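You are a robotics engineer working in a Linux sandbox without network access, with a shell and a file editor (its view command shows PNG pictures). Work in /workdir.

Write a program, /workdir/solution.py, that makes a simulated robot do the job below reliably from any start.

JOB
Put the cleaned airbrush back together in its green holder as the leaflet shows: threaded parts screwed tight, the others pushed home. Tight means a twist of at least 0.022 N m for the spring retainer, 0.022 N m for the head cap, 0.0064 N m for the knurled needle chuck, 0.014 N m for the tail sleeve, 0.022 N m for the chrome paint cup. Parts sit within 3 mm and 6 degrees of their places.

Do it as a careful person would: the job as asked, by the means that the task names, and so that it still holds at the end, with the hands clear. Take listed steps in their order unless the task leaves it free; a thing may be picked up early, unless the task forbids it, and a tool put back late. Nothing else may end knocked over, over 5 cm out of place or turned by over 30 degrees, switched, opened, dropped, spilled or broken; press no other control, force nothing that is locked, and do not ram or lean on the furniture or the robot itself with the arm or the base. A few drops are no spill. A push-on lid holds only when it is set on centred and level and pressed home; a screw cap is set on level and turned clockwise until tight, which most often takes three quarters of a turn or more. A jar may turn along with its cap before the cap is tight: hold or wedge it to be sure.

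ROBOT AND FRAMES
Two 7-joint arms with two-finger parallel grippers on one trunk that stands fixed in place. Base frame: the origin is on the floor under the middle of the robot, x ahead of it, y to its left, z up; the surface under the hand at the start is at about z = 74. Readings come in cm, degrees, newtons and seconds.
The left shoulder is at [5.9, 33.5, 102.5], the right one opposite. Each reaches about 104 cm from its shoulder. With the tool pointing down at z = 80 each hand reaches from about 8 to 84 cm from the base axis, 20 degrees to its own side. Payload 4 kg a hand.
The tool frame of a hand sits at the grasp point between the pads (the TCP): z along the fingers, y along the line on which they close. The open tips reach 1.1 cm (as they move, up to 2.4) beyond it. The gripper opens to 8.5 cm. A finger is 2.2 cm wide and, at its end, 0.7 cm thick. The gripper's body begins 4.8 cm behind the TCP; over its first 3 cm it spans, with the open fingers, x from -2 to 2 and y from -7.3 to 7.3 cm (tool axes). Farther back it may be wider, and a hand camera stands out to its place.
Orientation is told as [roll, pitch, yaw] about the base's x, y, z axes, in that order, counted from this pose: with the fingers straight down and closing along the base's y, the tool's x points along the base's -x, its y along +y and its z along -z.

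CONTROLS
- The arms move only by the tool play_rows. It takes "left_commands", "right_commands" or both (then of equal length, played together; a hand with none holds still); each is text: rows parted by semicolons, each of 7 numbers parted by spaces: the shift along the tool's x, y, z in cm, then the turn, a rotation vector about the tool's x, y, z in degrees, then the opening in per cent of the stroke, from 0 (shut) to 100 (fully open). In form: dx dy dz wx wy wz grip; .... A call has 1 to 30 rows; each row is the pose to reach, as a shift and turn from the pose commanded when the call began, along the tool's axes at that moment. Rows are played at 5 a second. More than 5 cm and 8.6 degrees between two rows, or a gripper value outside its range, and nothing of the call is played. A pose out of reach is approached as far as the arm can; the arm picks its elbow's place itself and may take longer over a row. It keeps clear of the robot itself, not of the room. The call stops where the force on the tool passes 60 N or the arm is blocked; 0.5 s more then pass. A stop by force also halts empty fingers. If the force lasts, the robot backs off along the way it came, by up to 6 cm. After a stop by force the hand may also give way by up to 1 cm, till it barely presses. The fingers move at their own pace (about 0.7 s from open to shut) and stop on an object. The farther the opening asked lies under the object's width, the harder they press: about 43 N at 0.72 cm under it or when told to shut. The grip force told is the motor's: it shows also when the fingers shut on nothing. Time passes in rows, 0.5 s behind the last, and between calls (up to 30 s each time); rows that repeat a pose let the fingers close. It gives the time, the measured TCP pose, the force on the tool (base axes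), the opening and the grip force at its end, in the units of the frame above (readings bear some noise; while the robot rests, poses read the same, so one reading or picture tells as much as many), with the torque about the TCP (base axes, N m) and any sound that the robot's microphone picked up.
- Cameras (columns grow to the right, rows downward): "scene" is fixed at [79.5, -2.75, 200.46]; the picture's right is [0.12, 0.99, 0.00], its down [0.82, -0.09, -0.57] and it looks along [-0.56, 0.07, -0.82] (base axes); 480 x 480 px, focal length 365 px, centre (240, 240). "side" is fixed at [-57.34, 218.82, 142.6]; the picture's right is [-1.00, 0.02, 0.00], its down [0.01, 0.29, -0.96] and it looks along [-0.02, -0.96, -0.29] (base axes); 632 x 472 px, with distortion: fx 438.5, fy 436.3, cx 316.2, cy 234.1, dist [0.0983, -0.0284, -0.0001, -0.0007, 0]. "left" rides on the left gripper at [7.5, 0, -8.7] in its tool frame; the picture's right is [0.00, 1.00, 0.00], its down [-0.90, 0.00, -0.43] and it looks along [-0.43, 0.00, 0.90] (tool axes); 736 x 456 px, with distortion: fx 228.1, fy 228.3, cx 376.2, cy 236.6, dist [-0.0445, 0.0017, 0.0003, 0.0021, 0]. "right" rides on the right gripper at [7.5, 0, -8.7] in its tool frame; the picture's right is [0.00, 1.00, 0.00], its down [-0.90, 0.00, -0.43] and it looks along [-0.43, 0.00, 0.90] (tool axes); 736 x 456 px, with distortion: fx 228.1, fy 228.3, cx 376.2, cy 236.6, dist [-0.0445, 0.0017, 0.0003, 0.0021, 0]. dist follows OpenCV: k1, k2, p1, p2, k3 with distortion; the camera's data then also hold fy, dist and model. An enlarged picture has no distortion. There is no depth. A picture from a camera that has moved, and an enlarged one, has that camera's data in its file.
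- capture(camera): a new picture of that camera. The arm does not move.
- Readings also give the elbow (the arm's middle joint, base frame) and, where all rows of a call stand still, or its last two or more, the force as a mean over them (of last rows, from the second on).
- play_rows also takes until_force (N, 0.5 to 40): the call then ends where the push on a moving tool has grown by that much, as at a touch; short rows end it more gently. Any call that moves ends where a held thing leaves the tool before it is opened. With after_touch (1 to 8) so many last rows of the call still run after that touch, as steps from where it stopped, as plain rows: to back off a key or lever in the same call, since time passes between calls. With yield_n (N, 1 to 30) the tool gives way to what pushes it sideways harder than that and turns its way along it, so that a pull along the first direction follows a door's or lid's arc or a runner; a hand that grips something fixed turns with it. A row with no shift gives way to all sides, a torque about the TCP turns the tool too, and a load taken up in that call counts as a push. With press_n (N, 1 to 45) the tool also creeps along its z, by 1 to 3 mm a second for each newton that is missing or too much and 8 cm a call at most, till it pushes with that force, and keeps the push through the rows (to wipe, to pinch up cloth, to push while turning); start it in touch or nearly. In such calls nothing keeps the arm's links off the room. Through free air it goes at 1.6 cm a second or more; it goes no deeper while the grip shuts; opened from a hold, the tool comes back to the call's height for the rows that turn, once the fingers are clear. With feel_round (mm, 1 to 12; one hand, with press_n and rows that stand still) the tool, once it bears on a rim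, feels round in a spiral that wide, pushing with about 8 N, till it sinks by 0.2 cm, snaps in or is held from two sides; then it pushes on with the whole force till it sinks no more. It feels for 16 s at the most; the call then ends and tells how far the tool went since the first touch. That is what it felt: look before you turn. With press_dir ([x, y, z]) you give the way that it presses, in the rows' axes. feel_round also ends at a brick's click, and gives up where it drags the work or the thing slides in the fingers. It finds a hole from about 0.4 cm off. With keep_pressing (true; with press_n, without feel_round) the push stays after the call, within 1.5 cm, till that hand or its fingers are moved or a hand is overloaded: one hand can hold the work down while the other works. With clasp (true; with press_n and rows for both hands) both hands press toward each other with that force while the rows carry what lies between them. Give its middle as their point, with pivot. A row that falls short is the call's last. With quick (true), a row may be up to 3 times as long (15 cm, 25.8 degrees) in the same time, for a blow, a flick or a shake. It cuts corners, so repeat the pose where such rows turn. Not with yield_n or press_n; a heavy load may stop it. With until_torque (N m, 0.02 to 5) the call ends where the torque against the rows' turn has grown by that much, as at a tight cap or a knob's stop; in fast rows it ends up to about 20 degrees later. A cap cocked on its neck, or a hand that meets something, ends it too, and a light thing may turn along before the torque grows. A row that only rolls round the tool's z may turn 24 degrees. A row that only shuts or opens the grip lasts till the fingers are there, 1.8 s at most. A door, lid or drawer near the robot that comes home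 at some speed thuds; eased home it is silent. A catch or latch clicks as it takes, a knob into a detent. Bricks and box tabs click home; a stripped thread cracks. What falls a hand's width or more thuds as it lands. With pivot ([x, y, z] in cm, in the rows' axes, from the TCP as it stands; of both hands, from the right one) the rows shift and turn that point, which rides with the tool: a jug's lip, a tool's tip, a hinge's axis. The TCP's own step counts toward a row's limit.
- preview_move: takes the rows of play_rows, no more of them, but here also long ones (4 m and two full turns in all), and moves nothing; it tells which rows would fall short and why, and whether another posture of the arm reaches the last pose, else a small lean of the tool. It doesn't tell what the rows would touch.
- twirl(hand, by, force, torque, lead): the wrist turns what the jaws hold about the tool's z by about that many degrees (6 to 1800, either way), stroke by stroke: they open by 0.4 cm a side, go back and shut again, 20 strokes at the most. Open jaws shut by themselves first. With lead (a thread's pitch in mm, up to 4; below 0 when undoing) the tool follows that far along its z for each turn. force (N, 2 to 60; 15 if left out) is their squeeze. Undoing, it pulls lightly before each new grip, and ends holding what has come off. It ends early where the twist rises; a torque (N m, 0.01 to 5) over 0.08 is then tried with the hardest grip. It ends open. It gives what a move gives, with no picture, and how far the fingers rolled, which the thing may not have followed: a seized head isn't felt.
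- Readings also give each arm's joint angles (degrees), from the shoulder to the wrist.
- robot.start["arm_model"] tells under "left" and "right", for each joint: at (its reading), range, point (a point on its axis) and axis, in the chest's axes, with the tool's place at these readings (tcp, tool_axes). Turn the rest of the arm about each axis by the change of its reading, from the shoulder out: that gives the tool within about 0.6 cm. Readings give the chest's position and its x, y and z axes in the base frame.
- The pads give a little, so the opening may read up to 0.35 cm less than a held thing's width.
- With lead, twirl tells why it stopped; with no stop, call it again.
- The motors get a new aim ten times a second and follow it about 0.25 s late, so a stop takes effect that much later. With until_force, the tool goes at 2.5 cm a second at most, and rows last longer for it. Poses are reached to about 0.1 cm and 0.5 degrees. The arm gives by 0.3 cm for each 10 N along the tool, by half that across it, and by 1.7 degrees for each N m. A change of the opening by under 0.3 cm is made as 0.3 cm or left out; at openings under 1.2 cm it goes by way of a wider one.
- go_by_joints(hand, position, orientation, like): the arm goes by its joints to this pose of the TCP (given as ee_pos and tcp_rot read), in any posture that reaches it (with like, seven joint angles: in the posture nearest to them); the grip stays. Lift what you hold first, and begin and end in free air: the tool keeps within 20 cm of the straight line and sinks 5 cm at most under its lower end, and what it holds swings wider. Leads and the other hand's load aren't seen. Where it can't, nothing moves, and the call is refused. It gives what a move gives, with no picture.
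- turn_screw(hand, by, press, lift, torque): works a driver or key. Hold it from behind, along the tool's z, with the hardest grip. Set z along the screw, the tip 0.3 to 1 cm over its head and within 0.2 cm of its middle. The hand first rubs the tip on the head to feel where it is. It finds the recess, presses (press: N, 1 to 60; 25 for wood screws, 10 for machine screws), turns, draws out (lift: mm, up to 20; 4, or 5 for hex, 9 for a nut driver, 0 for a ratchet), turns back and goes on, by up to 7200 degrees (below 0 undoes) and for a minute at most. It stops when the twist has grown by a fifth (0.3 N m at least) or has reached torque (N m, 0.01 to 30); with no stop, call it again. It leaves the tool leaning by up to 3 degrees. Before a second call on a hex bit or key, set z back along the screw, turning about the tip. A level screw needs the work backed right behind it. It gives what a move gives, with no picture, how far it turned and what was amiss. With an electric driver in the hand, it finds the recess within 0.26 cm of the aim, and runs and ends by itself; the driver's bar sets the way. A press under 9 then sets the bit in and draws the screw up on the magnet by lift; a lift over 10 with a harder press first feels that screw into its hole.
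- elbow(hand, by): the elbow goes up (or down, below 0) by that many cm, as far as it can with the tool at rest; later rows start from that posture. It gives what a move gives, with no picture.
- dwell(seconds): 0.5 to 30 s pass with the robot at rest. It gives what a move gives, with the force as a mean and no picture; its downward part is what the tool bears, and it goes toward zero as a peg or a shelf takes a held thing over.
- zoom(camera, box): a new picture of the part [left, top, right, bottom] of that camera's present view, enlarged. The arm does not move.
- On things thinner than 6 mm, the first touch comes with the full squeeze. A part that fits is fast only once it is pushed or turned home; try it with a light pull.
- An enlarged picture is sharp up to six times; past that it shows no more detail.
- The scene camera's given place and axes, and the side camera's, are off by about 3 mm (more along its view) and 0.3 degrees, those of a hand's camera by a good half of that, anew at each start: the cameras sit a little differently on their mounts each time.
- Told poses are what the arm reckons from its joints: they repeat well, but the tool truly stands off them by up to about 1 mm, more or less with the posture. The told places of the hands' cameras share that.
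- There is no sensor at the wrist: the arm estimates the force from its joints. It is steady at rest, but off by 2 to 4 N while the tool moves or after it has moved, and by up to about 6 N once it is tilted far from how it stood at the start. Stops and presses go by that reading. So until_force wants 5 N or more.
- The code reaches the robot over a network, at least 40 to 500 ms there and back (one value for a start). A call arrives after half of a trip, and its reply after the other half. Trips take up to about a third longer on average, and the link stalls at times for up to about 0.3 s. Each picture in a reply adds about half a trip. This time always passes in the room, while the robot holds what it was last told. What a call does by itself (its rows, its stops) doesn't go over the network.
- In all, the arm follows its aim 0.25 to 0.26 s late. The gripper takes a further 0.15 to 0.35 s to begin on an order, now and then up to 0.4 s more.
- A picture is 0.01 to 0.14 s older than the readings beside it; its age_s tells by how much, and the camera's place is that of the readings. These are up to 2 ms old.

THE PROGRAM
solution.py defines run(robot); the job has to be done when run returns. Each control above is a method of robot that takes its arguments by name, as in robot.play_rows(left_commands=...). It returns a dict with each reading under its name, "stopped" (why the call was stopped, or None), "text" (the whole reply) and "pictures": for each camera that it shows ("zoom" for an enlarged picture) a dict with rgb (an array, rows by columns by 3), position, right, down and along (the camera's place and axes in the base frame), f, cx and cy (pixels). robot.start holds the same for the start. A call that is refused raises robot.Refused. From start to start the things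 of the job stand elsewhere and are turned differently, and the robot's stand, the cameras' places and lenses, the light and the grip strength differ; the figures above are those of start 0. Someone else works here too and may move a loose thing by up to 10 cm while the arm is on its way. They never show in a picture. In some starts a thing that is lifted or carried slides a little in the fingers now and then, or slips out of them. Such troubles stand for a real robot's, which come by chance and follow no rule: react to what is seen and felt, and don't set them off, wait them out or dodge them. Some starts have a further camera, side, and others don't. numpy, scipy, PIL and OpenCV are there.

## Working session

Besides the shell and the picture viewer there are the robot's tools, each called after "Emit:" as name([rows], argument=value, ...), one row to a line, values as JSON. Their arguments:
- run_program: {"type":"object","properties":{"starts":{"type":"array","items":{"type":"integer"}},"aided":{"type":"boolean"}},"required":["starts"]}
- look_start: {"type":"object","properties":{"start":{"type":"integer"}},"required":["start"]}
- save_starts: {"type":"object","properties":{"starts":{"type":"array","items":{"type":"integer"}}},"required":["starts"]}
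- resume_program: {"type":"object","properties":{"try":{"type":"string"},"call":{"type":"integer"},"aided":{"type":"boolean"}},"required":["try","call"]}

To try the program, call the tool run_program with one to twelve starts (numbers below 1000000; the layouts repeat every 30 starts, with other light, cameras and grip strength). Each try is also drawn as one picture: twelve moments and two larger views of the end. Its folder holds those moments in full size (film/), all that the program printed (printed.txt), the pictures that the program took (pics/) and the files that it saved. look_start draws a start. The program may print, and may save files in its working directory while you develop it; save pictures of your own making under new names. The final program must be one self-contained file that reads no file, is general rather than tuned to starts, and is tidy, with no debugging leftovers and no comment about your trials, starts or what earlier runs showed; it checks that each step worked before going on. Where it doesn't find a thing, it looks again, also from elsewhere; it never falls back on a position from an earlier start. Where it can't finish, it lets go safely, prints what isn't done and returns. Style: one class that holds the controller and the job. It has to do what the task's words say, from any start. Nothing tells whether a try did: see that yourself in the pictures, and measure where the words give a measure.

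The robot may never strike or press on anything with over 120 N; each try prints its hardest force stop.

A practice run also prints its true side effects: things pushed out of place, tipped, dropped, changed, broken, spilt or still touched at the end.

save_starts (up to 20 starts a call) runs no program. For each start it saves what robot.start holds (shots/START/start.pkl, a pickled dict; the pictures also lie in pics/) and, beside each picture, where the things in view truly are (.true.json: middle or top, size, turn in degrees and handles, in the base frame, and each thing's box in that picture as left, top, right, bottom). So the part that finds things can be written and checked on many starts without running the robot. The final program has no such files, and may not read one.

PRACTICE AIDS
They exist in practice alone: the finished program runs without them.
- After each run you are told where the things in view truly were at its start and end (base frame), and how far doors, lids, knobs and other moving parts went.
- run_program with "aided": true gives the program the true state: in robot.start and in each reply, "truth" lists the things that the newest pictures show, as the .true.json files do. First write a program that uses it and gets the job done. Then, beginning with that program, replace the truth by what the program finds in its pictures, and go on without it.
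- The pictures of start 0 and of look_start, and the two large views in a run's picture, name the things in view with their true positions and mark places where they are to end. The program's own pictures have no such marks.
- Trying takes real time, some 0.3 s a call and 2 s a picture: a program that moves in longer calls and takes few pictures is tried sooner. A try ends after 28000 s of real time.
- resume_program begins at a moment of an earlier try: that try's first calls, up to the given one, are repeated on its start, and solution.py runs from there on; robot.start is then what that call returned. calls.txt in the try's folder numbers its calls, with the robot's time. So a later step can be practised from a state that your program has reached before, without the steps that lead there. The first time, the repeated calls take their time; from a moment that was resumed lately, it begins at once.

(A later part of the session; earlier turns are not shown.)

```bash
cd /workdir; cat src/50_holder.py src/60_parts.py src/70_job.py
```

```text
    # ------------------------------------------------------ the holder and barrel

    def clear_the_way(self):
        """Sets the cup and its lid aside if they lie where the holder or the hands have to go."""
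        for name in ("cup", "lid"):
            if name not in self.loose:
                continue
            at, axes = self.loose[name]
            u, v, _ = self.board_place(at + axes[:, 2] * length_of(name) / 2)
            to_stands = min(np.hypot(u - place[0], v - place[1]) for place, *_ in STANDS.values())
            if u < -3.0 or abs(v) < 10 or to_stands < 4.5:
                self.put_elsewhere(name, PARKING)

    def move_holder(self, spot, front):
        """Carries the holder by its socket to a spot of the board, till it stands there with its front that way."""
        def degrees(axes):
            return (heading(front) - heading(axes[:, 1]) + 180) % 360 - 180

        def grips():
            at, axes = self.loose["holder"]
            return [(at + axes @ [0, 0.3, 6.2], frame(-Z, sign * axes[:, 1]), 2.0) for sign in (1, -1)]

        at, axes = self.loose["holder"]
        if np.linalg.norm(at - self.on_board(*spot)) > 1.0 or abs(degrees(axes)) > 2.5:
            self.carry("holder", grips, [spot], degrees)

    def grips_on_barrel(self, leans):
        """Grips on the ends of the lying barrel, with the hand leaning over its top."""
        at, axes = self.loose["barrel"]
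        grips = []
        for lean in np.radians(leans):
            z = -np.cos(lean) * Z - np.sin(lean) * axes[:, 2]
            x = frame(z, -axes[:, 2])[:, 0]
            tip = at + 0.8 * axes[:, 1] + 0.4 * z + x * 1.2 * np.sin(lean)
            grips += [(tip - z * tip_reach(7.6), frame(z, sign * x), 7.6) for sign in (1, -1)]
        return grips

    def barrel_seat(self, above=0.0):
        return joined(self.loose["holder"], ((BARREL_HEIGHT + above) * Z, UPRIGHT))

    def take_barrel(self):
        """Turns the holder to suit the nearer hand, which then takes the lying barrel by its ends."""
        at, axes = self.loose["barrel"]
        hand = "left" if at[1] > 0 else "right"
        self.move_holder(LOADING_PLACE, -X * SIDE[hand] * np.sign(axes[2, 0]))

        def grips():
            return self.grips_on_barrel([40, 35, 30, 25])

        def then(hand, place, axes):
            end = joined(self.barrel_seat(), within(self.loose["barrel"], (place, axes)))
            room = self.room(self.obstacles(hand, "barrel"), *end, 7.6)
            return self.best_posture(hand, *end)[0] + 20 * (1 + end[1][2, 2]) + (np.inf if room < 0.2 else 0)

        grip = self.best_grip([hand], "barrel", grips(), then)[1]
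        if not grip:
            self.carry("barrel", lambda: self.grips_on_barrel([0]), [BARREL_PLACE], lambda axes: -heading(axes[:, 2]))
            raise Trouble("the barrel had to be turned first")
        self.step_aside(OTHER[hand], 24)
        self.grasp(hand, "barrel", grip, grips)
        self.lift(hand, 2.0)
        return hand

    def seat_barrel(self):
        """Turns the barrel's stem down and lowers it into the holder's socket."""
        hand = self.hand_with("barrel") or self.take_barrel()

        def tool(above):
            return joined(self.barrel_seat(above), undone(self.holding[hand][1]))

        def views():
            at = self.barrel_seat()[0]
            return [self.look(hand, at + Z, 2.5), self.look(OTHER[hand], at, 5)]

        self.step_aside(OTHER[hand], 24)
        self.reach(hand, *tool(7))
        self.move(hand, *tool(4), step=0.8, rest=2)
        seen, carried = views(), placed(BARREL, *self.held_pose(hand), False)
        self.locate("holder", self.among(seen, self.barrel_seat()[0], carried))
        holder = placed(HOLDER, *self.loose["holder"])
        seen = [self.agreeing(view, holder, carried) for view in seen]
        self.measure_held(hand, self.among(seen, self.barrel_seat()[0], holder), [0.9 * X, 0.9 * Z], [20 * Y])
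        self.settle(hand, *tool(2.2), step=0.5)
        self.shift(hand, -0.2 * Z, step=0.1, rest=1)
        self.shift(hand, -2.3 * Z, step=0.1, until_force=6)
        if self.held_pose(hand)[0][2] > self.barrel_seat(0.6)[0][2]:
            raise Trouble("the barrel doesn't go into the holder")
        self.let_go(hand, 4)
        at, axes = self.barrel_seat()
        seen = [self.agreeing(view, holder, placed(BARREL, at, axes, False)) for view in views()]
        found, found_axes, score = self.fit(self.among(seen, at, holder), BARREL, at, axes, 0.5 * axes.T, 6 * axes.T[:2])
        if score < 0.7 * CLEAR["barrel"] or found[2] > at[2] + 0.35:
            raise Trouble("the barrel doesn't sit in the holder")
        self.barrel = found, found_axes

    def steady_barrel(self, hand):
        """Holds the barrel from above, with the camera looking at the end where the other hand works."""
        if self.steadying == hand:
            return

        def grips():
            at, axes = self.loose["holder"]
            return [(at + axes @ [0, 0.5, BARREL_HEIGHT + 1.85], frame(-Z, -SIDE[hand] * axes[:, 1]), 1.3)]

        self.squeeze(hand, "barrel", self.close_in(hand, "holder", grips()[0], grips))
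        self.steadying = hand
        axes = self.pose(hand)[1]
        self.barrel = self.barrel_seat()[0], frame(Z, np.cross(-SIDE[hand] * axes[:, 0], Z))

    def release_barrel(self, hand):
        if self.steadying == hand:
            self.steadying = None
            self.let_go(hand, 5)

    def watch(self, hand, name):
        """Brings a hand's camera to where it sees an upright seat from the side."""
        self.release_barrel(hand)
        at, axes = self.loose["holder"]
        way = SIDE[hand] * axes[:, 1]
        place, tool = at + axes @ SEATS[name][0] * [1, 1, 0] + 10.5 * way + 10.3 * Z, frame(-way, Z)
        self.reach(hand, self.in_reach(hand, place + 4 * way, tool), tool)
        self.locate("holder", [self.look(hand, at + 5 * Z, 4)])
        self.barrel = self.barrel_seat()
        self.move(hand, self.in_reach(hand, place, tool), step=2.0, rest=1)

    # ------------------------------------------------------------ fitting a part

    def agreeing(self, view, model, hiding=()):
        """The view, shifted so that it shows a model just where that is taken to be."""
        middle = view["near"][0] if "near" in view else np.mean([piece["at"] for piece in model], axis=0)
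        seen = dict(view, hiding=view["hiding"] + list(hiding))
        at, _, score = self.fit([seen], placed(model, -middle), middle, UPRIGHT, across(middle - view["place"], 0.55))
        if score < 0.25:
            raise Trouble("a camera doesn't show the airbrush clearly")
        return dict(view, place=view["place"] + middle - at)

    def measure_held(self, hand, views, shifts, turns):
        """Renews how a thing sits in the fingers."""
        name, pose, width = self.holding[hand]
        local = []
        for view in views:
            back = undone(view["tools"][hand])
            place, axes = joined(back, (view["place"], view["axes"]))
            local.append({key: value for key, value in view.items() if key != "near"}
                         | dict(place=place, axes=axes, hiding=placed(view["hiding"], *back)))
        at, axes, score = self.fit(local, MODELS[name], *pose, shifts, turns)
        if name in PARTS and np.radians(angle_between(axes[:, 2], -Z)) * length_of(name) < 0.08:
            at, axes, _ = self.fit(local, MODELS[name], at, frame(-Z, X), np.eye(3) * 0.15)
        if score < 0.7 * CLEAR[name]:
            raise Trouble(f"the {name} doesn't show in the fingers")
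        self.holding[hand] = name, (at, axes), width

    def seat_pose(self, name, short=0.0):
        return joined(self.barrel, self.seat(name, short))

    def working_axes(self, hand, name):
        out = self.seat_pose(name)[1][:, 2]
        return frame(-out, Z if out[2] < 0.5 else turn(Z, 15 * SIDE[hand]) @ self.barrel[1][:, 1] * SIDE[hand])

    def tool_for(self, hand, name, short, roll=0.0):
        """The pose of the tool that holds a part in line with its seat, that far short of it, and the wrist off the table."""
        at, axes = self.holding[hand][1]
        lead = np.maximum(-axes[:, 2], [-0.05 if SEATS[name][1][1] else -1, -1, -1])
        tool = self.working_axes(hand, name) @ turn(Z, roll) @ frame(lead, X).T
        return self.seat_pose(name, short)[0] - tool @ at, tool

    def held_short(self, hand, name):
        at, axes = self.seat_pose(name)
        return (self.held_pose(hand)[0] - at) @ axes[:, 2]

    def approach_seat(self, hand, place, axes):
        back = -axes[:, 2]
        level = back[2] < 0.5
        self.reach(hand, place + (3 * back + 2 * Z) * level, axes, 45)
        self.move(hand, place, step=1.2)

    def sight(self, hand, name, poses, point):
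        """Looks at a part at a point by its seat, from these poses of its hand and with the other hand's camera.

        The first camera renews the barrel's place, and the other one is brought to agree. Gives the views of both.
        """
        other, own, watched, parts = OTHER[hand], [], [], []
        mouth = self.seat(name, SEATS[name][2])[0]
        mark = self.barrel[0] + self.barrel[1] @ np.maximum(mouth, TUBE_END)

        def view(camera, at):
            picture = self.look(camera, at, 4.5 if camera == self.steadying else 6)
            return self.among([picture], mark, placed(HOLDER, *self.loose["holder"]))[0]

        for pose in poses:
            self.move(hand, *pose, rest=2)
            parts.append(placed(PARTS[name], *(self.held_pose(hand) if self.held(hand) else self.seat_pose(name, self.short[name])), False))
            own.append(view(hand, (point + mark) / 2))
            watched.append(view(other, point))
        rest = self.airbrush(without=name)
        at, axes, score = self.fit([dict(seen, near=(mark, 3.6), hiding=seen["hiding"] + part) for seen, part in zip(own, parts)],
                                   rest, *self.barrel, np.eye(3) * 0.5)
        if score < 0.25:
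            raise Trouble(f"the seat of the {name} doesn't show")
        self.barrel, rest = (at, axes), placed(rest, at, axes)
        inward = 0.8 * self.seat_pose(name)[1][:, 2]
        place = self.agreeing(dict(view(other, mark - inward), near=(mark, 3.6)), rest, parts[-1])["place"]
        return self.among(own, mark, rest), self.among([dict(seen, place=place) for seen in watched], mark, rest)

    def line_up(self, hand, name):
        """Holds a part before its seat and measures both."""
        short = SEATS[name][2] + (1.3 if name == "needle" else 2.0)
        self.approach_seat(hand, *self.tool_for(hand, name, short))
        poses = [self.tool_for(hand, name, short, roll) for roll in (-38, 38)]
        own, watched = self.sight(hand, name, poses, self.seat_pose(name, short - 0.3)[0])
        self.measure_held(hand, own[:1] + watched, [0.7 * X, 0.15 * Y, 0.8 * Z], [min(14, 40 / length_of(name)) * Y, X])

    def creep(self, hand, name, goal, limit, free):
        """Moves a part in, step by step, till it is only that short or pushes that hard. Gives its push."""
        out = self.seat_pose(name)[1][:, 2]
        push = (self.force(hand) - free) @ out
        sliding = True
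        while push < limit and (ahead := self.held_short(hand, name) - goal) > 0.04:
            if sliding and push < 2 and 0.5 < ahead < SEATS[name][2] - goal - 0.3:
                sliding = not self.shift(hand, -out * (ahead - 0.15), step=0.08, until_force=5)
            self.shift(hand, -out * min(0.25 if sliding else 0.15, ahead + 0.03, 0.06 + (limit - push) * 0.035), step=0.1, rest=2)
            push = (self.force(hand) - free) @ out
            if "leant on" in self.now["text"]:
                raise Trouble(f"the {hand} arm touches something")
        return push

    def nearest_in_this_grip(self, hand, name):
        """How short of its seat a part stands when the finger tips reach the barrel."""
        return GRIPS[name][0] - 0.12 - (self.holding[hand][1][0][2] - tip_reach(self.width(hand)))

    def wring(self, hand):
        place, axes = self.aim[hand]
        self.play(hand, [(place, axes @ turn(Z, roll)) for roll in (8, 8, 0, -8, -8, 0) * 3 + (0, 0)])

    def slide_in(self, hand, name, goal, free):
        """Moves a part in with a light push, wringing it where it drags. Tells whether it gets as far as the goal."""
        shorts = []
        while self.creep(hand, name, goal, 7.5 if shorts else 5, free) >= 5 and self.held_short(hand, name) > goal + 0.06:
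            shorts.append(self.held_short(hand, name))
            if len(shorts) > 3 and shorts[-3] - shorts[-1] < 0.06:
                return False
            self.wring(hand)
        return True

    def enter(self, hand, name):
        """Slides a part in most of the way; where it catches on a rim, tries a little to each side."""
        depth = SEATS[name][2]
        goal = max(0.3, self.nearest_in_this_grip(hand, name) + 0.2)
        out = self.seat_pose(name)[1][:, 2]
        self.settle(hand, *self.tool_for(hand, name, depth + 0.55), within=0.035, step=0.5)
        self.shift(hand, -0.25 * out, step=0.1, rest=3)
        free, line = self.force(hand), self.aim[hand][0]
        sides = across(out)
        tries = [(radius * np.array([np.cos(t), np.sin(t)])) @ sides for radius, count in ((0.09, 6), (0.18, 10))
                 for t in np.arange(count) * 2 * np.pi / count]
        for offset in tries:
            if self.slide_in(hand, name, goal, free) or self.held_short(hand, name) < goal + 0.12:
                self.short[name] = self.held_short(hand, name)
                return free
            place = self.aim[hand][0] + 0.65 * out
            self.move(hand, place, step=0.2)
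            self.move(hand, line + out * ((place - line) @ out) + offset, rest=2)
        self.move(hand, *self.tool_for(hand, name, depth + 1.5), step=0.3)
        raise Trouble(f"the {name} doesn't go in")

    def push_home(self, hand, name, free, hardest):
        """Pushes a part till it snaps in, wringing it a little as the push grows. The barrel yields to the push."""
        nearest = self.nearest_in_this_grip(hand, name)
        if nearest > 0.25:
            self.creep(hand, name, nearest + 0.2, 12, free)
        elif name == "spring":
            self.creep(hand, name, 0.0, 4, free)
        else:
            for limit in range(9, hardest + 1, 3):
                push = self.creep(hand, name, -0.1 - 0.02 * limit, limit, free)
                if not self.snapped:
                    self.wring(hand)
                if self.snapped:
                    break
            self.shift(hand, -self.aim[hand][1][:, 2] * 0.03 * push, rest=1)

    def screw_tight(self, hand, name, free):
        """Turns a part in strokes of the fingers till its twist has twice risen to what it needs."""
        self.creep(hand, name, 0.0, 4, free)
        axes, stops = self.working_axes(hand, name), 0
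        self.holding[hand] = None
        self.move(hand, self.pose(hand)[0], opening=self.width(hand) + 0.8)
        for _ in range(28):
            self.move(hand, axes=axes @ turn(Z, -40))
            text = self.call("twirl", hand=hand, by=80, force=12, torque=TWISTS[name], lead=0.7)["text"]
            self.aim[hand], self.opening[hand] = self.pose(hand), self.width(hand)
            stops = stops + 1 if "twist at the wrist rose" in text else 0
            if stops == 2:
                break
        self.move(hand, axes=axes)
        return stops == 2

    def behind(self, hand, name, roll=0.0):
        """The pose of the tool with its tips a little behind a part that is on the barrel."""
        return self.seat_pose(name, self.short[name] + length_of(name) + 3.6)[0], self.working_axes(hand, name) @ turn(Z, roll)

    def measure_short(self, hand, name):
        """Measures how far a part stands short of its seat; it counts as lost if it isn't there."""
        self.short[name] = max(self.short[name], 0.2)
        point = self.seat_pose(name, self.short[name] + max(length_of(name) - 1.5, min(length_of(name), 1.0)))[0]
        own, watched = self.sight(hand, name, [self.behind(hand, name, roll) for roll in (-30, 30)], point)
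        at, axes = self.seat_pose(name, self.short[name] + 0.2)
        views = [dict(view, near=(point, 3.0)) for view in own[:1] + watched[:1]]
        found, _, score = self.fit(views, PARTS[name], at, axes, [0.55 * axes[:, 2], *across(axes[:, 2], 0.1)])
        short = (found - self.seat_pose(name)[0]) @ axes[:, 2]
        if score < (0.52 if name == "nozzle" else 0.27):
            del self.short[name]
            raise Trouble(f"the {name} isn't on the barrel")
        self.short[name] = max(-0.1, short)

    def grip_again(self, hand, name):
        """Takes a part that is on the barrel by its usual grip."""
        at, axes = self.seat_pose(name, self.short[name])
        width = girth(name, GRIPS[name][0] + 0.15, 20)
        place, tool = at + axes[:, 2] * (GRIPS[name][0] + tip_reach(width)), self.working_axes(hand, name)
        self.set_opening(hand, self.opening_for(width))
        self.settle(hand, place, tool, step=0.5)
        free = self.force(hand)
        try:
            self.squeeze(hand, name, width)
        except Missed:
            del self.short[name]
            raise
        self.holding[hand] = name, within(self.pose(hand), (at, axes)), self.width(hand)
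        return free

    def fit_part(self, name):
        out = SEATS[name][1]
        hands = HANDS if out[2] else ["left" if out[1] > 0 else "right"]
        hand = hands[-1] if name in self.short else self.take(name, hands)
        self.rise(hand)
        if np.linalg.norm((self.aim[hand][0] - self.barrel_seat()[0])[:2]) < 22 and self.steadying != OTHER[hand]:
            self.step_aside(hand, 34 if hand == "left" else 10)
        if out[2]:
            self.watch(OTHER[hand], name)
        else:
            self.steady_barrel(OTHER[hand])
        if name in self.short:
            self.approach_seat(hand, *self.behind(hand, name))
            if self.short[name] < 1.5:
                self.measure_short(hand, name)
        else:
            self.line_up(hand, name)
            self.snapped = False
            free = self.enter(hand, name)
        for hardest in (18, 24, 30, 36, 45):
            if not self.held(hand):
                free = self.grip_again(hand, name)
            if name in TWISTS:
                tight = self.screw_tight(hand, name, free)
            else:
                self.push_home(hand, name, free, hardest)
            self.short[name] = max(0.0, self.held_short(hand, name)) if self.held(hand) else 0.0
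            self.let_go(hand, (self.aim[hand][0] - self.behind(hand, name)[0]) @ self.aim[hand][1][:, 2])
            if self.short[name] < 1.5:
                self.measure_short(hand, name)
            if (tight if name in TWISTS else self.snapped or name == "spring") and self.short[name] < (0.6 if name == "spring" else 0.25):
                self.short[name] = 0.0
                self.move(hand, self.aim[hand][0] - 3 * self.aim[hand][1][:, 2], self.working_axes(hand, name), step=1.5)
                return
        raise Trouble(f"the {name} doesn't go home")

    # ------------------------------------------------------------------- the job

    def get_ready(self):
        self.bend_wrists_back()
        self.find_board()
        self.calibrate_cameras()

    def set_up(self):
        """Finds what is missing, puts the barrel into the holder and brings that to where the hands work."""
        missing = [name for name in MODELS if name not in self.loose and name not in self.short and not self.hand_with(name)
                   and not (name == "barrel" and self.barrel)]
        if missing:
            self.find(*missing)
        self.clear_the_way()
        if not self.barrel:
            self.seat_barrel()
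        self.move_holder(WORK_PLACE, turn(Z, WORK_SKEW) @ self.board[1][:, 1])

    def back_off(self, hand, keep):
        """Draws a hand back from its work. It keeps what it carries if that is asked and it is still there."""
        name = self.held(hand)
        self.loose.pop(name, None)
        if name == "holder":
            self.loose[name] = self.held_pose(hand)
        if name in self.short or name == "holder" or (not name and self.opening[hand] == 0):
            self.let_go(hand, 0)
        place, axes = self.aim[hand]
        if place[2] < self.clear_height(hand, axes) - 1:
            self.shift(hand, 5 * (Z if name == "barrel" else -axes[:, 2]), step=0.5)
        self.rise(hand)
        if self.held(hand) and not keep:
            spots = self.free_spots(name, [BARREL_PLACE] if name == "barrel" else SPARE_PLACES)
            self.step_aside(OTHER[hand])
            self.reach(hand, self.on_board(*(spots + SPARE_PLACES)[0], 19), TOOL_DOWN)
            self.put_down(hand, (spots + SPARE_PLACES)[0])
            del self.loose[name]

    def recover(self, keep):
        for hand in sorted(HANDS, key=lambda hand: hand == self.steadying):
            try:
                self.release_barrel(hand)
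                self.back_off(hand, keep)
            except Trouble as trouble:
                print(f"While backing off: {trouble}.")

    def attempt(self, *steps):
        """Takes these steps; after a trouble it backs off and begins them again, every third time with empty hands."""
        for count in range(1, ATTEMPTS + 1):
            try:
                for step in steps:
                    step()
                return
            except Trouble as trouble:
                print(f"Trouble: {trouble}.")
                self.recover(keep=count % 3 > 0 and count < ATTEMPTS)
        raise Trouble("no attempts are left")

    def work(self):
        try:
            if not self.board:
                self.attempt(self.get_ready)
            for name in SEATS:
                if name not in self.done:
                    self.attempt(self.set_up, lambda: self.fit_part(name))
                    self.done.append(name)
            print("The airbrush is together in its holder.")
        except Trouble:
            left = ["barrel"] * (not self.barrel) + [name for name in SEATS if name not in self.done]
            print(f"Not fitted: {', '.join(left)}.")
        self.recover(keep=False)
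```

```bash
cd /workdir; cat src/05_shapes.py src/07_things.py; cat dev/e3.py dev/dbg.py dev/mk.sh
```

```text
# ------------------------------------------------------------------------ shapes
# A model is a list of pieces in a thing's own axes. A turned piece is given by
# its section, as (height, radius) corners; a block by its middle and its size.

def turned(section, at=(0, 0, 0), along=Z, drawn=True):
    section = np.array(section, float)
    low = section[:, 0].min()
    solid = np.zeros((round(np.ptp(section[:, 0]) * 100) + 3, round(section[:, 1].max() * 100) + 3), np.uint8)
    cv2.fillPoly(solid, [np.round((section - [low, 0])[:, ::-1] * 100 + [0, 1]).astype(np.int32)], 1)
    solid = cv2.erode(solid, np.ones((3, 3), np.uint8), borderType=cv2.BORDER_REPLICATE)
    axes = frame(along, X if abs(along[0]) < 0.9 else Y)
    return dict(section=section, solid=solid, low=low, at=np.array(at, float), axes=axes, drawn=drawn)


def block(at, size, drawn=True):
    return dict(half=np.array(size) / 2, at=np.array(at, float), axes=UPRIGHT, drawn=drawn)


def placed(model, at, axes=UPRIGHT, drawn=True):
    """The model as it stands in a wider frame."""
    return [dict(piece, at=at + axes @ piece["at"], axes=axes @ piece["axes"], drawn=piece["drawn"] and drawn)
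            for piece in model]


def inside(piece, points):
    local = (points - piece["at"]) @ piece["axes"]
    if "half" in piece:
        return np.all(np.abs(local) < piece["half"] - 0.015, axis=-1)
    rows, columns = piece["solid"].shape
    row = np.clip(np.round((local[..., 2] - piece["low"]) * 100 + 1), 0, rows - 1).astype(int)
    column = np.minimum(np.round(np.hypot(local[..., 0], local[..., 1]) * 100), columns - 1).astype(int)
    return piece["solid"][row, column] > 0


def dotted(start, end, spacing):
    count = int(round(np.linalg.norm(end - start) / spacing))
    shares = (np.arange(count)[:, None] + 0.5) / max(count, 1)
    return start + (end - start) * shares, np.tile(end - start, (count, 1))


def piece_edges(piece, eye, spacing):
    """Points on the rims and outlines of a piece, and the ways they run."""
    lines, axes = [], piece["axes"]
    if "half" in piece:
        for k in range(3):
            for signs in ((1, 1, 1), (1, 1, -1), (1, -1, 1), (1, -1, -1)):
                end = piece["half"] * np.roll(signs, k)
                lines.append(dotted(end * np.roll((-1, 1, 1), k), end, spacing))
    else:
        axes = frame(axes[:, 2], eye - piece["at"] + 1e-4)
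        aside, _, above = (eye - piece["at"]) @ axes
        section = piece["section"]
        for (h0, r0), (h1, r1) in zip(section, section[1:]):
            cosine = (r0 + (r1 - r0) / (h1 - h0) * (above - h0)) / aside if h1 > h0 else 1
            for sine in np.sqrt(max(0, 1 - cosine ** 2)) * np.array([-1, 1]) if abs(cosine) < 0.97 else []:
                lines.append(dotted(np.array([r0 * cosine, r0 * sine, h0]), np.array([r1 * cosine, r1 * sine, h1]), spacing))
        for before, (h, r), after in zip(section, section[1:], section[2:]):
            if r > 0 and angle_between(np.array([h, r]) - before, after - [h, r]) > 42:
                t = np.linspace(0, 2 * np.pi, max(8, int(2 * np.pi * r / spacing)), endpoint=False)
                lines.append((np.c_[r * np.cos(t), r * np.sin(t), np.full_like(t, h)], np.c_[-np.sin(t), np.cos(t), 0 * t]))
    points, ways = (np.concatenate(column) for column in zip(*lines))
    return piece["at"] + points @ axes.T, ways @ axes.T / np.linalg.norm(ways, axis=1, keepdims=True)


def visible_edges(model, eye, spacing):
    edges = [piece_edges(piece, eye, spacing) for piece in model if piece["drawn"]]
    points, ways = (np.concatenate(column) for column in zip(*edges))
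    sight = (eye - points) / np.linalg.norm(eye - points, axis=1, keepdims=True)
    probes = points[:, None] + sight[:, None] * np.geomspace(0.04, 12, 44)[:, None]
    seen = ~np.any([inside(piece, probes).any(axis=1) for piece in model], axis=0)
    return points[seen], ways[seen]


def skin(model, spacing=0.3):
    """Points spread over the outside of a model."""
    eyes = [20 * unit(way) for way in ((1, 0, 0.1), (0, 1, 0.1), (0.1, 0, 1))]
    return np.concatenate([piece_edges(piece, piece["at"] + eye, spacing)[0] for piece in model for eye in eyes])

# ------------------------------------------------------------------------ things
# A part's origin is the middle of its leading end, and its z runs back from there.

SECTIONS = {
    "trigger": [(0, 0), (0, 0.2), (0.75, 0.2), (0.75, 0.36), (1.6, 0.36), (1.6, 0.6), (2.0, 0.6), (2.0, 0)],
    "tube": [(0, 0), (0, 0.44), (0.5, 0.44), (0.5, 0.23), (4.4, 0.23), (4.4, 0.15), (3.4, 0.15), (3.4, 0)],
    "spring": [(0, 0.28), (0, 0.41), (1.4, 0.41), (1.4, 0.28), (0, 0.28)],
    "retainer": [(0, 0.28), (0, 0.46), (0.55, 0.46), (0.55, 0.66), (1.1, 0.66), (1.1, 0.44), (1.6, 0.44), (1.6, 0.28), (0, 0.28)],
    "nozzle": [(0, 0), (0, 0.17), (0.08, 0.225), (0.55, 0.225), (0.55, 0.37), (0.85, 0.37), (0.85, 0.3), (1.8, 0.085), (1.8, 0)],
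    "cap": [(0, 0.48), (0, 0.66), (0.95, 0.66), (1.85, 0.46), (2.3, 0.46), (2.3, 0.35), (1.3, 0.35), (0, 0.48)],
    "needle": [(0, 0), (0, 0.02), (1.2, 0.07), (11.9, 0.07), (11.9, 0)],
    "chuck": [(0, 0.26), (0, 0.44), (0.7, 0.44), (1.2, 0.33), (1.2, 0.11), (0.7, 0.11), (0.7, 0.26), (0, 0.26)],
    "tail": [(0, 0.48), (0, 0.66), (2.0, 0.66), (5.35, 0.41), (5.7, 0.2), (5.7, 0), (3, 0), (3, 0.48), (0, 0.48)],
    "cup": [(0, 0.36), (0, 0.54), (0.7, 0.54), (1.88, 1.31), (3.4, 1.31), (3.4, 1.21), (1.88, 1.21), (0.7, 0.36), (0, 0.36)],
    "lid": [(0, 0), (0, 1.15), (0.55, 1.15), (0.55, 1.4), (0.8, 1.4), (0.95, 0.6), (1.8, 0.6), (1.8, 0)],
}
PARTS = {name: [turned(section)] for name, section in SECTIONS.items()}
COIL_PITCH = 0.29

# On the board: where a part stands (from the board's middle and top), and its stand's radii and height.
STANDS = {
    "trigger": ((-9.5, -11.5, 1.2), 0.5, 0.25, 1.8),
    "tube": ((-2.5, -11.5, 0), 0.88, 0.48, 1.2),
    "spring": ((4.5, -11.5, 1.4), 0.46, 0.2, 1.4),
    "retainer": ((-9.5, -18.5, 1.15), 0.7, 0.5, 1.72),
    "chuck": ((-2.5, -18.5, 1.6), 0.44, 0.2, 1.6),
    "tail": ((4.5, -18.5, 0), 0, 0, 0),
    "needle": ((-2.5, -25.4, 0), 0.5, 0.11, 4.5),
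    "nozzle": ((-6.0, 11.5, 1.45), 0.41, 0.25, 2.0),
    "cap": ((2.0, 11.5, 1.2), 0.65, 0.3, 1.2),
}

# On the barrel, in the leaflet's order: where a part ends up, the way it stands out, and how far it goes in.
SEATS = {
    "trigger": (0.25 * Z, Z, 0.65),
    "tube": (-0.4 * Y, -Y, 2.6),
    "spring": (-2.35 * Y, -Y, 2.45),
    "retainer": (-2.45 * Y, -Y, 2.35),
    "nozzle": (4.05 * Y, Y, 0.55),
    "cap": (4.0 * Y, Y, 1.85),
    "needle": (5.6 * Y, -Y, 10.4),
    "chuck": (-4.15 * Y, -Y, 2.15),
    "tail": (-3.55 * Y, -Y, 2.75),
    "cup": (2.15 * Y + 0.8 * Z, Z, 0.5),
    "lid": (2.15 * Y + 3.65 * Z, Z, 0.55),
}

# The rearmost place of the airbrush that is stout enough to show well.
TUBE_END = np.array([0.0, -4.8, 0.0])

# The twist that the threaded parts get (N m): well over what counts as tight.
TWISTS = {"retainer": 0.04, "cap": 0.04, "chuck": 0.014, "tail": 0.028, "cup": 0.04}

# How near to its leading end the finger tips come on a part held from behind, and how far
# from that end the pads reach on a part held by its front.
GRIPS = {
    "trigger": (1.1, 1.0), "tube": (3.2, 2.9), "spring": (0.8, 0.6), "retainer": (0.65, 0.5),
    "nozzle": (0.45, 0.35), "cap": (0.48, 0.4), "needle": (10.9, 5.0), "chuck": (0.25, 0.3),
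    "tail": (0.7, 0.65), "cup": (1.9, 0.65), "lid": (0.95, 0.9),
}
FIRST_NEEDLE_GRIP = 5.6

# How far from upright a loose part may come to rest.
RESTING_TILTS = dict.fromkeys(SECTIONS, (0, 90, 180)) | dict(
    trigger=(76, 180), tube=(0, 93), nozzle=(0, 76, 104), needle=(90,), tail=(0, 92), cup=(69, 94, 180), lid=(0, 18, 40, 65, 90, 128, 155, 180))


def length_of(name):
    return max(height for height, _ in SECTIONS[name])


def girth(name, low, high):
    """A part's greatest width between two heights."""
    solid = PARTS[name][0]["solid"][max(0, int(low * 100)):int(high * 100)]
    return (np.flatnonzero(solid.any(axis=0)).max() + 1) / 50


def ring(outer, inner, height, at=(0, 0, 0)):
    return turned([(0, inner), (0, outer), (height, outer), (height, inner), (0, inner)], at)


def stand_of(name):
    """A part's stand, in the part's axes."""
    place, outer, inner, height = STANDS[name]
    return [ring(outer, inner, height, (0, 0, -place[2]))] if height else []


# The barrel's origin is where its stem meets its axis; y points to its front and z up.
BARREL = [
    turned([(-3.0, 0.54), (-3.0, 0.65), (3.0, 0.65), (4.0, 0.58), (4.0, 0.435), (4.52, 0.435), (4.6, 0.39), (4.6, 0.305),
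            (4.0, 0.305), (4.0, 0), (-1, 0), (-1, 0.54), (-3.0, 0.54)], along=Y),
    turned([(0.4, 0), (0.4, 0.5), (2.4, 0.5), (2.6, 0.42), (3.4, 0.42), (3.4, 0)], along=-Z),
    turned([(0.4, 0), (0.4, 0.42), (0.9, 0.42), (0.9, 0.25), (0.4, 0.25)]),
    turned([(0.4, 0), (0.4, 0.42), (0.8, 0.42), (0.8, 0.33), (1.3, 0.33), (1.3, 0.2), (0.4, 0.2)], at=(0, 2.15, 0)),
]

# The holder's origin is under its socket, on what it stands on; its axes are those of the barrel in it.
FOOT_SIZE = np.array([7.5, 10.9, 1.46])
HOLDER = [
    block(FOOT_SIZE * Z / 2, FOOT_SIZE),
    turned([(1.6, 0.73), (1.6, 1.0), (5.56, 1.0), (5.56, 0.73), (1.6, 0.73)]),
    *(block((0, y, 3.96), (1.0, 0.56, 4.72)) for y in (-1.93, 2.82)),
    *(block((0, y, 6.42), (2.08, 0.56, 0.2)) for y in (-1.93, 2.82)),
    *(block((x, y, 6.9), (0.3, 0.56, 0.76)) for y in (-1.93, 2.82) for x in (-0.89, 0.89)),
]
BARREL_HEIGHT = 7.15

MODELS = dict(PARTS, barrel=BARREL, holder=HOLDER)

# The least agreement of a model with the pictures that counts as seeing the thing.
CLEAR = dict.fromkeys(PARTS, 0.42) | dict(barrel=0.36, holder=0.42)

# The board's origin is the middle of its top; x points away from the robot and y along it.
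MAT_MIDDLE, MAT_SIZE = np.array([-1.93, -3.35, 0]), np.array([21.8, 52.7, 0.002])
BOARD_SIZE = np.array([28.0, 72.0])
LABEL_MIDDLE, LABEL_SIZE = np.array([-12.7, 29.8]), np.array([2.2, 10.6])
FIXTURES = [ring(1.0, 0.58, 0.3, (-6, 19, 0)), ring(1.5, 1.22, 1.06, (2, 19, 0)),
            *(piece for name in STANDS for piece in placed(stand_of(name), np.array(STANDS[name][0])))]

# Places on the board: where the barrel goes into the holder, and where level hands reach both its ends.
# There the holder stands a little askew, which keeps the right wrist off the stands.
LOADING_PLACE, WORK_PLACE, WORK_SKEW = (7.0, 0.0), (-11.7, 9.0), -4.0
BARREL_PLACE = (-8.5, 0.0)
PARKING = [(5, 27), (0, 31), (9, 32), (10, 24), (6, -31), (11, -25)]
SPARE_PLACES = [(2, 0), (8, 3), (8, -4), (-4, 0)]
LEAFLET_FOOT, LEAFLET_LEAN = 15.5, 0.6


def pad_faces(width):
    """The sides of the finger pads that face the hand's camera, in the tool's axes."""
    return [block((1.1, side * (width / 2 + 0.415), tip_reach(width) - 2.045), (0.002, 0.51, 3.41)) for side in (-1, 1)]


def fingers(width):
    """The fingers, as far as they hide other things, in the tool's axes."""
    tip = tip_reach(width)
    return [block((0, side * (width / 2 + y), tip - z), size, drawn=False) for side in (-1, 1)
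            for y, z, size in ((0.34, 2.45, (2.3, 0.8, 4.9)), (1.0, 4.0, (2.0, 1.0, 6.0)), (2.0, 6.0, (3.2, 2.5, 4.0)))]


# The hand behind its fingers: the knuckles, the body with the camera, and the wrist.
HAND_BODY = [block((0, 0, -6.4), (4.0, 14.0, 3.2)), block((2.05, 0, -10.0), (14.9, 7.5, 5.0)), block((0, 0, -20), (8.0, 8.0, 16.0))]
BODY_CORNERS = np.concatenate([piece["at"] + lattice(np.diag(piece["half"]), (1, 1, 1)) for piece in HAND_BODY])
import json
FRONT = ['nozzle', 'cap', 'cup', 'lid']; REAR = ['trigger', 'tube', 'spring', 'retainer', 'needle', 'chuck', 'tail']; SHORT = ['nozzle', 'tube', 'needle', 'chuck']
ATTEMPTS = 3
PLANS = {43.33: (FRONT, ['tube', 'spring']), 46.8: (FRONT, ['trigger', 'retainer']), 45.37: (FRONT, ['chuck', 'tail']), 52.03: (FRONT, ['needle', 'spring']),
 45.32: (FRONT, ['spring', 'trigger', 'tube']), 52.21: (FRONT, ['retainer', 'chuck', 'tail']), 37.63: (FRONT, ['tail', 'needle']),
 48.04: (SHORT, []), 47.8: (SHORT, []), 53.15: (REAR, []), 44.22: (REAR, []), 44.6: (REAR, [])}
def peck(s, hand, name, base, off, short):
    out = s.seat_pose(name)[1][:, 2]; a, ax = s.aim[hand]
    far, near = base + off + out * 0.9, base + off + out * short
    back = a + out * ((far - a) @ out)
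    s.play(hand, [(p, ax) for p in [back, far, far] + [far + (near - far) * k / 4 for k in (1, 2, 3, 4, 4, 4, 4)]])
def enter_map(s, hand, name):
    if name != 'nozzle' or getattr(s, 'mapped', 0): return enter0(s, hand, name)
    s.mapped = 1; depth = SEATS[name][2]; out = s.seat_pose(name)[1][:, 2]; side = np.cross(out, Z)
    s.settle(hand, *s.tool_for(hand, name, depth + 0.55), within=0.035, step=0.5)
    s.shift(hand, -0.25 * out, step=0.1, rest=3); free = s.force(hand)
    base = s.aim[hand][0] - out * s.held_short(hand, name)
    def tell(tag):
        d = s.held_pose(hand)[0] - s.seat_pose(name)[0]; f = s.force(hand) - free
        s.p(tag, 'at %.3f %.3f short %.2f F %.1f lat %.1f %.1f w %.2f' % (d @ side, d[2], d @ out, f @ out, f @ side, f[2], s.width(hand)), s.pose(OTHER[hand])[0]); return d @ out + 0.02 * (f @ out)
    pts = sorted([(0.065 * (i + j / 2), 0.0563 * j) for i in range(-4, 5) for j in range(-4, 5)], key=lambda p: (round(np.hypot(*p), 2), np.arctan2(*p)))[:31]
    res = []
    for a, b in pts:
        peck(s, hand, name, base, a * side + b * Z, 0.42); res.append((tell('PECK %.2f %.2f' % (a, b)), a, b))
    _, a, b = np.mean(sorted(res)[:3], axis=0); best = a * side + b * Z
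    for off in (0.14 * side, -0.14 * Z):
        peck(s, hand, name, base, best + off, 0.72); tell('BEFORE')
        s.move(hand, rest=3, press_n=9, feel_round=3); tell('FELT')
        if s.snapped: break
        s.shift(hand, 0.5 * out, step=0.1)
    if not s.snapped:
        peck(s, hand, name, base, best, 0.42); tell('BEST')
        s.slide_in(hand, name, 0.3, free)
    s.short[name] = s.held_short(hand, name); return free
enter0 = Dev.enter; Dev.enter = enter_map
def drop_test(j, name, rng):
    out = SEATS[name][1]; hands = HANDS if out[2] else ["left" if out[1] > 0 else "right"]
    hand = j.take(name, hands)
    for h in HANDS: j.release_barrel(h)
    j.step_aside(OTHER[hand])
    j.reach(hand, j.on_board(rng.uniform(-11, 3), rng.uniform(-14, 2), rng.uniform(13, 17) + 6 * (name == 'needle')), turn(X, rng.uniform(0, 60) * -SIDE[hand]) @ TOOL_DOWN)
    j.holding[hand] = None; j.set_opening(hand, 3); j.call('dwell', seconds=2); j.p('DROPPED', name)
    j.attempt(j.set_up, lambda: j.take(name, hands)); hand = j.hand_with(name)
    j.look(hand); j.p('RETAKEN', name, j.holding[hand][1][0], j.holding[hand][1][1][:, 2], j.mid(name, j.held_pose(hand)), j.true(name))
    j.rise(hand); j.reach(hand, j.on_board(rng.uniform(5, 9), -30, 9), TOOL_DOWN); j.holding[hand] = None; j.set_opening(hand, 3)
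def run(robot):
    j = Dev(robot); j.restore()
    plan, drops = PLANS[round(robot.start['left_ee_pos'][0], 2)]
    rng = np.random.default_rng(int(robot.start['left_ee_pos'][0] * 100))
    try:
        j.attempt(j.get_ready)
        for name in plan:
            try: j.attempt(j.set_up, lambda: j.fit_part(name)); j.done.append(name)
            except Trouble:
                if not j.barrel: raise
                if name not in j.short: j.loose[name] = j.on_board(10, 70), UPRIGHT
                if plan is not FRONT and name != 'nozzle': break
        for name in drops:
            try: drop_test(j, name, rng); j.done.append('re-' + name)
            except Trouble: j.recover(False)
            j.loose[name] = j.on_board(10, 70), UPRIGHT
        j.recover(False)
    except BaseException:
        j.p(traceback.format_exc()); print(traceback.format_exc()[-200:])
    print('done', j.done); j.checkpoint('end')

import pickle, sys, types, time, base64, zlib, traceback, os
np.set_printoptions(precision=2, suppress=True, linewidth=200)
L, R = HANDS; LIMIT = 4700
KEY = dict(holder='airbrush holder', barrel='barrel', cup='chrome', lid='cup lid', trigger='trigger', tube='needle tube', spring='return spring', retainer='retainer', nozzle='nozzle', cap='head cap', needle='long needle', chuck='chuck', tail='tail sleeve')
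STATE = ('aim', 'opening', 'mount', 'snapped', 'board', 'table_edge', 'loose', 'refuted', 'holding', 'steadying', 'barrel', 'short', 'done')
class Dev(AirbrushJob):
    ncall = 0; nfit = 0; depth = 0; KEEP = True
    def __init__(s, robot):
        if 'arm_model' not in robot.start: robot.start['arm_model'] = ARM_MODEL
        robot.start.setdefault('pictures', {})
        for h in HANDS:
            if h not in robot.start['pictures']:
                robot.start['pictures'][h] = dict(LENS, rgb=np.zeros((456, 736, 3), np.uint8))
        s.truth = {}; s.t0 = time.time(); s.log = open('log.txt', 'w') if hasattr(robot, 'play_rows') else sys.stdout
        super().__init__(robot)
    def p(s, *a): print('  ' * s.depth + '#%d' % s.ncall, *a, file=s.log, flush=True)
    def call(s, control, **kw):
        if time.time() - s.t0 > LIMIT: raise SystemError('time is up')
        try: r = super().call(control, **kw)
        except s.robot.Refused as e: s.p('REFUSED', control, e, kw if control == 'go_by_joints' else ''); raise
        finally: s.ncall += 1
        for t in r.get('truth', []): s.truth[t['name']] = t
        if control not in ('zoom', 'capture'):
            out = [l for l in r['text'].split('\n') if l and not l.startswith(('t:', 'left_', 'right_', 'chest', 'left joints allow', 'right joints allow', 'stops so far', 'hardest press', 'head pan')) and 'as was asked' not in l and l not in ('fingers rolled: 80.0', 'strokes: 1')]
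            if out: s.p('>>', ' | '.join(out)[:300])
        return r
    def say(s, h, tag='', q=False):
        N = s.now; s.p(tag, h[0], N[h + '_ee_pos'], 'F', np.round(s.force(h), 1), 'w', N[h + '_width'], round(N[h + '_finger_force']), *([N[h + '_tcp_rot'], np.round(N[h + '_joint angles'])] if q else []))
    def shot(s, h, P, times=6, name=None):
        v = s.look(h, P, times)
        if name:
            cv2.imwrite(name + '.png', v['rgb'][:, :, ::-1]); pickle.dump((v, dict(s.truth), {k: s.pose(k) for k in HANDS}), open(name + '.pkl', 'wb'))
        return v
    def true(s, name):
        t = [t for k, t in s.truth.items() if KEY[name] in k]
        return t and 'true %s y%.0f t%.0f' % (t[0]['centre'], t[0]['yaw'], t[0]['tilt']) or ''
    def mid(s, name, pose):
        o = skin(MODELS[name]); a, x = pose
        return '%s t%.1f h%.1f' % (a + x @ (o.min(0) + o.max(0)) / 2, angle_between(x[:, 2], Z), heading(x[:, 2] if name in PARTS else x[:, 1]))
    def fit(s, views, model, at, axes, *a, **k):
        t = time.process_time(); r = super().fit(views, model, at, axes, *a, **k); who = sys._getframe(1).f_code.co_name
        if who not in ('recognise', 'overview', 'reconcile') and s.log is not sys.stdout:
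            s.nfit += 1; s.p('fit%d' % s.nfit, who, 's%.2f' % r[2], 'by', r[0] - at, Rotation.from_matrix(r[1] @ axes.T).as_rotvec(degrees=True).round(1), '%.1fs' % (time.process_time() - t))
            if s.KEEP:
                V = [dict(v, edges={}, rgb=cv2.imencode('.jpg', v['rgb'], [1, 97])[1]) for v in views]
                open(f'fit{s.nfit}.pkz', 'wb').write(zlib.compress(pickle.dumps((V, model, at, axes, a, k, r)), 1))
        return r
    def checkpoint(s, tag):
        pickle.dump({k: getattr(s, k) for k in STATE if hasattr(s, k)} | dict(ncall=s.ncall), open(f'state_{s.ncall}.pkl', 'wb')); s.p('== state', tag, 'real %.0f cpu %.0f sim %.0f' % (time.time() - s.t0, time.process_time(), s.now['t']), s.now['left_elbow'], s.now['right_elbow'])
    def restore(s):
        if 'SAVED' in globals(): s.__dict__.update(pickle.loads(zlib.decompress(base64.b64decode(SAVED))))
        return 'SAVED' in globals()
def traced(name, after=None, point=False):
    def f(s, *a, **k):
        if point: s.checkpoint(name)
        s.p(name, *[x for x in a if isinstance(x, (str, int, float))]); s.depth += 1
        try:
            r = getattr(AirbrushJob, name)(s, *a, **k)
            if after: after(s, r, *a)
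            return r
        except Trouble as t:
            if not hasattr(t, 'told'):
                t.told = 1; s.p('TROUBLE', t, [f.name for f in traceback.extract_tb(t.__traceback__) if f.name != 'f'][-4:])
                for h in HANDS: s.say(h, '', 1)
            raise
        finally: s.depth -= 1
    if hasattr(AirbrushJob, name): setattr(Dev, name, f)
traced('recognise', lambda s, r, *a: s.p('->', r[0], 's%.2f' % r[2], s.mid(r[0], r[1]), s.true(r[0])))
traced('locate', lambda s, r, n, *a: s.p('->', s.mid(n, s.loose[n]), s.true(n)))
traced('squeeze', lambda s, r, h, *a: s.say(h, '->', 1))
traced('measure_held', lambda s, r, h, *a: s.p('-> in hand', s.holding[h][1][0], s.holding[h][1][1][:, 2], s.mid(s.held(h), s.held_pose(h)), s.true(s.held(h))))
traced('creep', lambda s, r, h, n, g, l, f: s.p('-> push %.1f short %.2f' % (r, s.held_short(h, n)), s.pose(h)[0], 'dF', (s.force(h) - f).round(1), 'w', s.width(h)))
traced('measure_short', lambda s, r, h, n: s.p('-> short %.2f' % s.short[n], s.mid(n, s.seat_pose(n, s.short[n])), s.true(n), 'barrel', s.barrel[0], s.true('barrel')))
for n in ('find', 'put_elsewhere', 'move_holder', 'seat_barrel', 'fit_part', 'hand_over', 'line_up', 'enter', 'push_home', 'screw_tight', 'grip_again', 'steady_barrel', 'watch'): traced(n, point=True)
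for n in ('take', 'pick_up', 'sight', 'slide_in', 'grasp', 'put_down', 'recover', 'set_up', 'get_ready'): traced(n)
#!/bin/bash
# usage: mk.sh main.py [state.pkl]
cd /workdir; cat src/[0-8]*.py dev/consts.py dev/dbg.py "$1" > solution.py
if [ -n "$2" ]; then python3 -c "
import zlib,base64,sys;print('SAVED = %r' % base64.b64encode(zlib.compress(open('$2','rb').read())).decode())" >> solution.py; fi
python3 -m py_compile solution.py; python3 -m pyflakes solution.py 2>/dev/null | head
```

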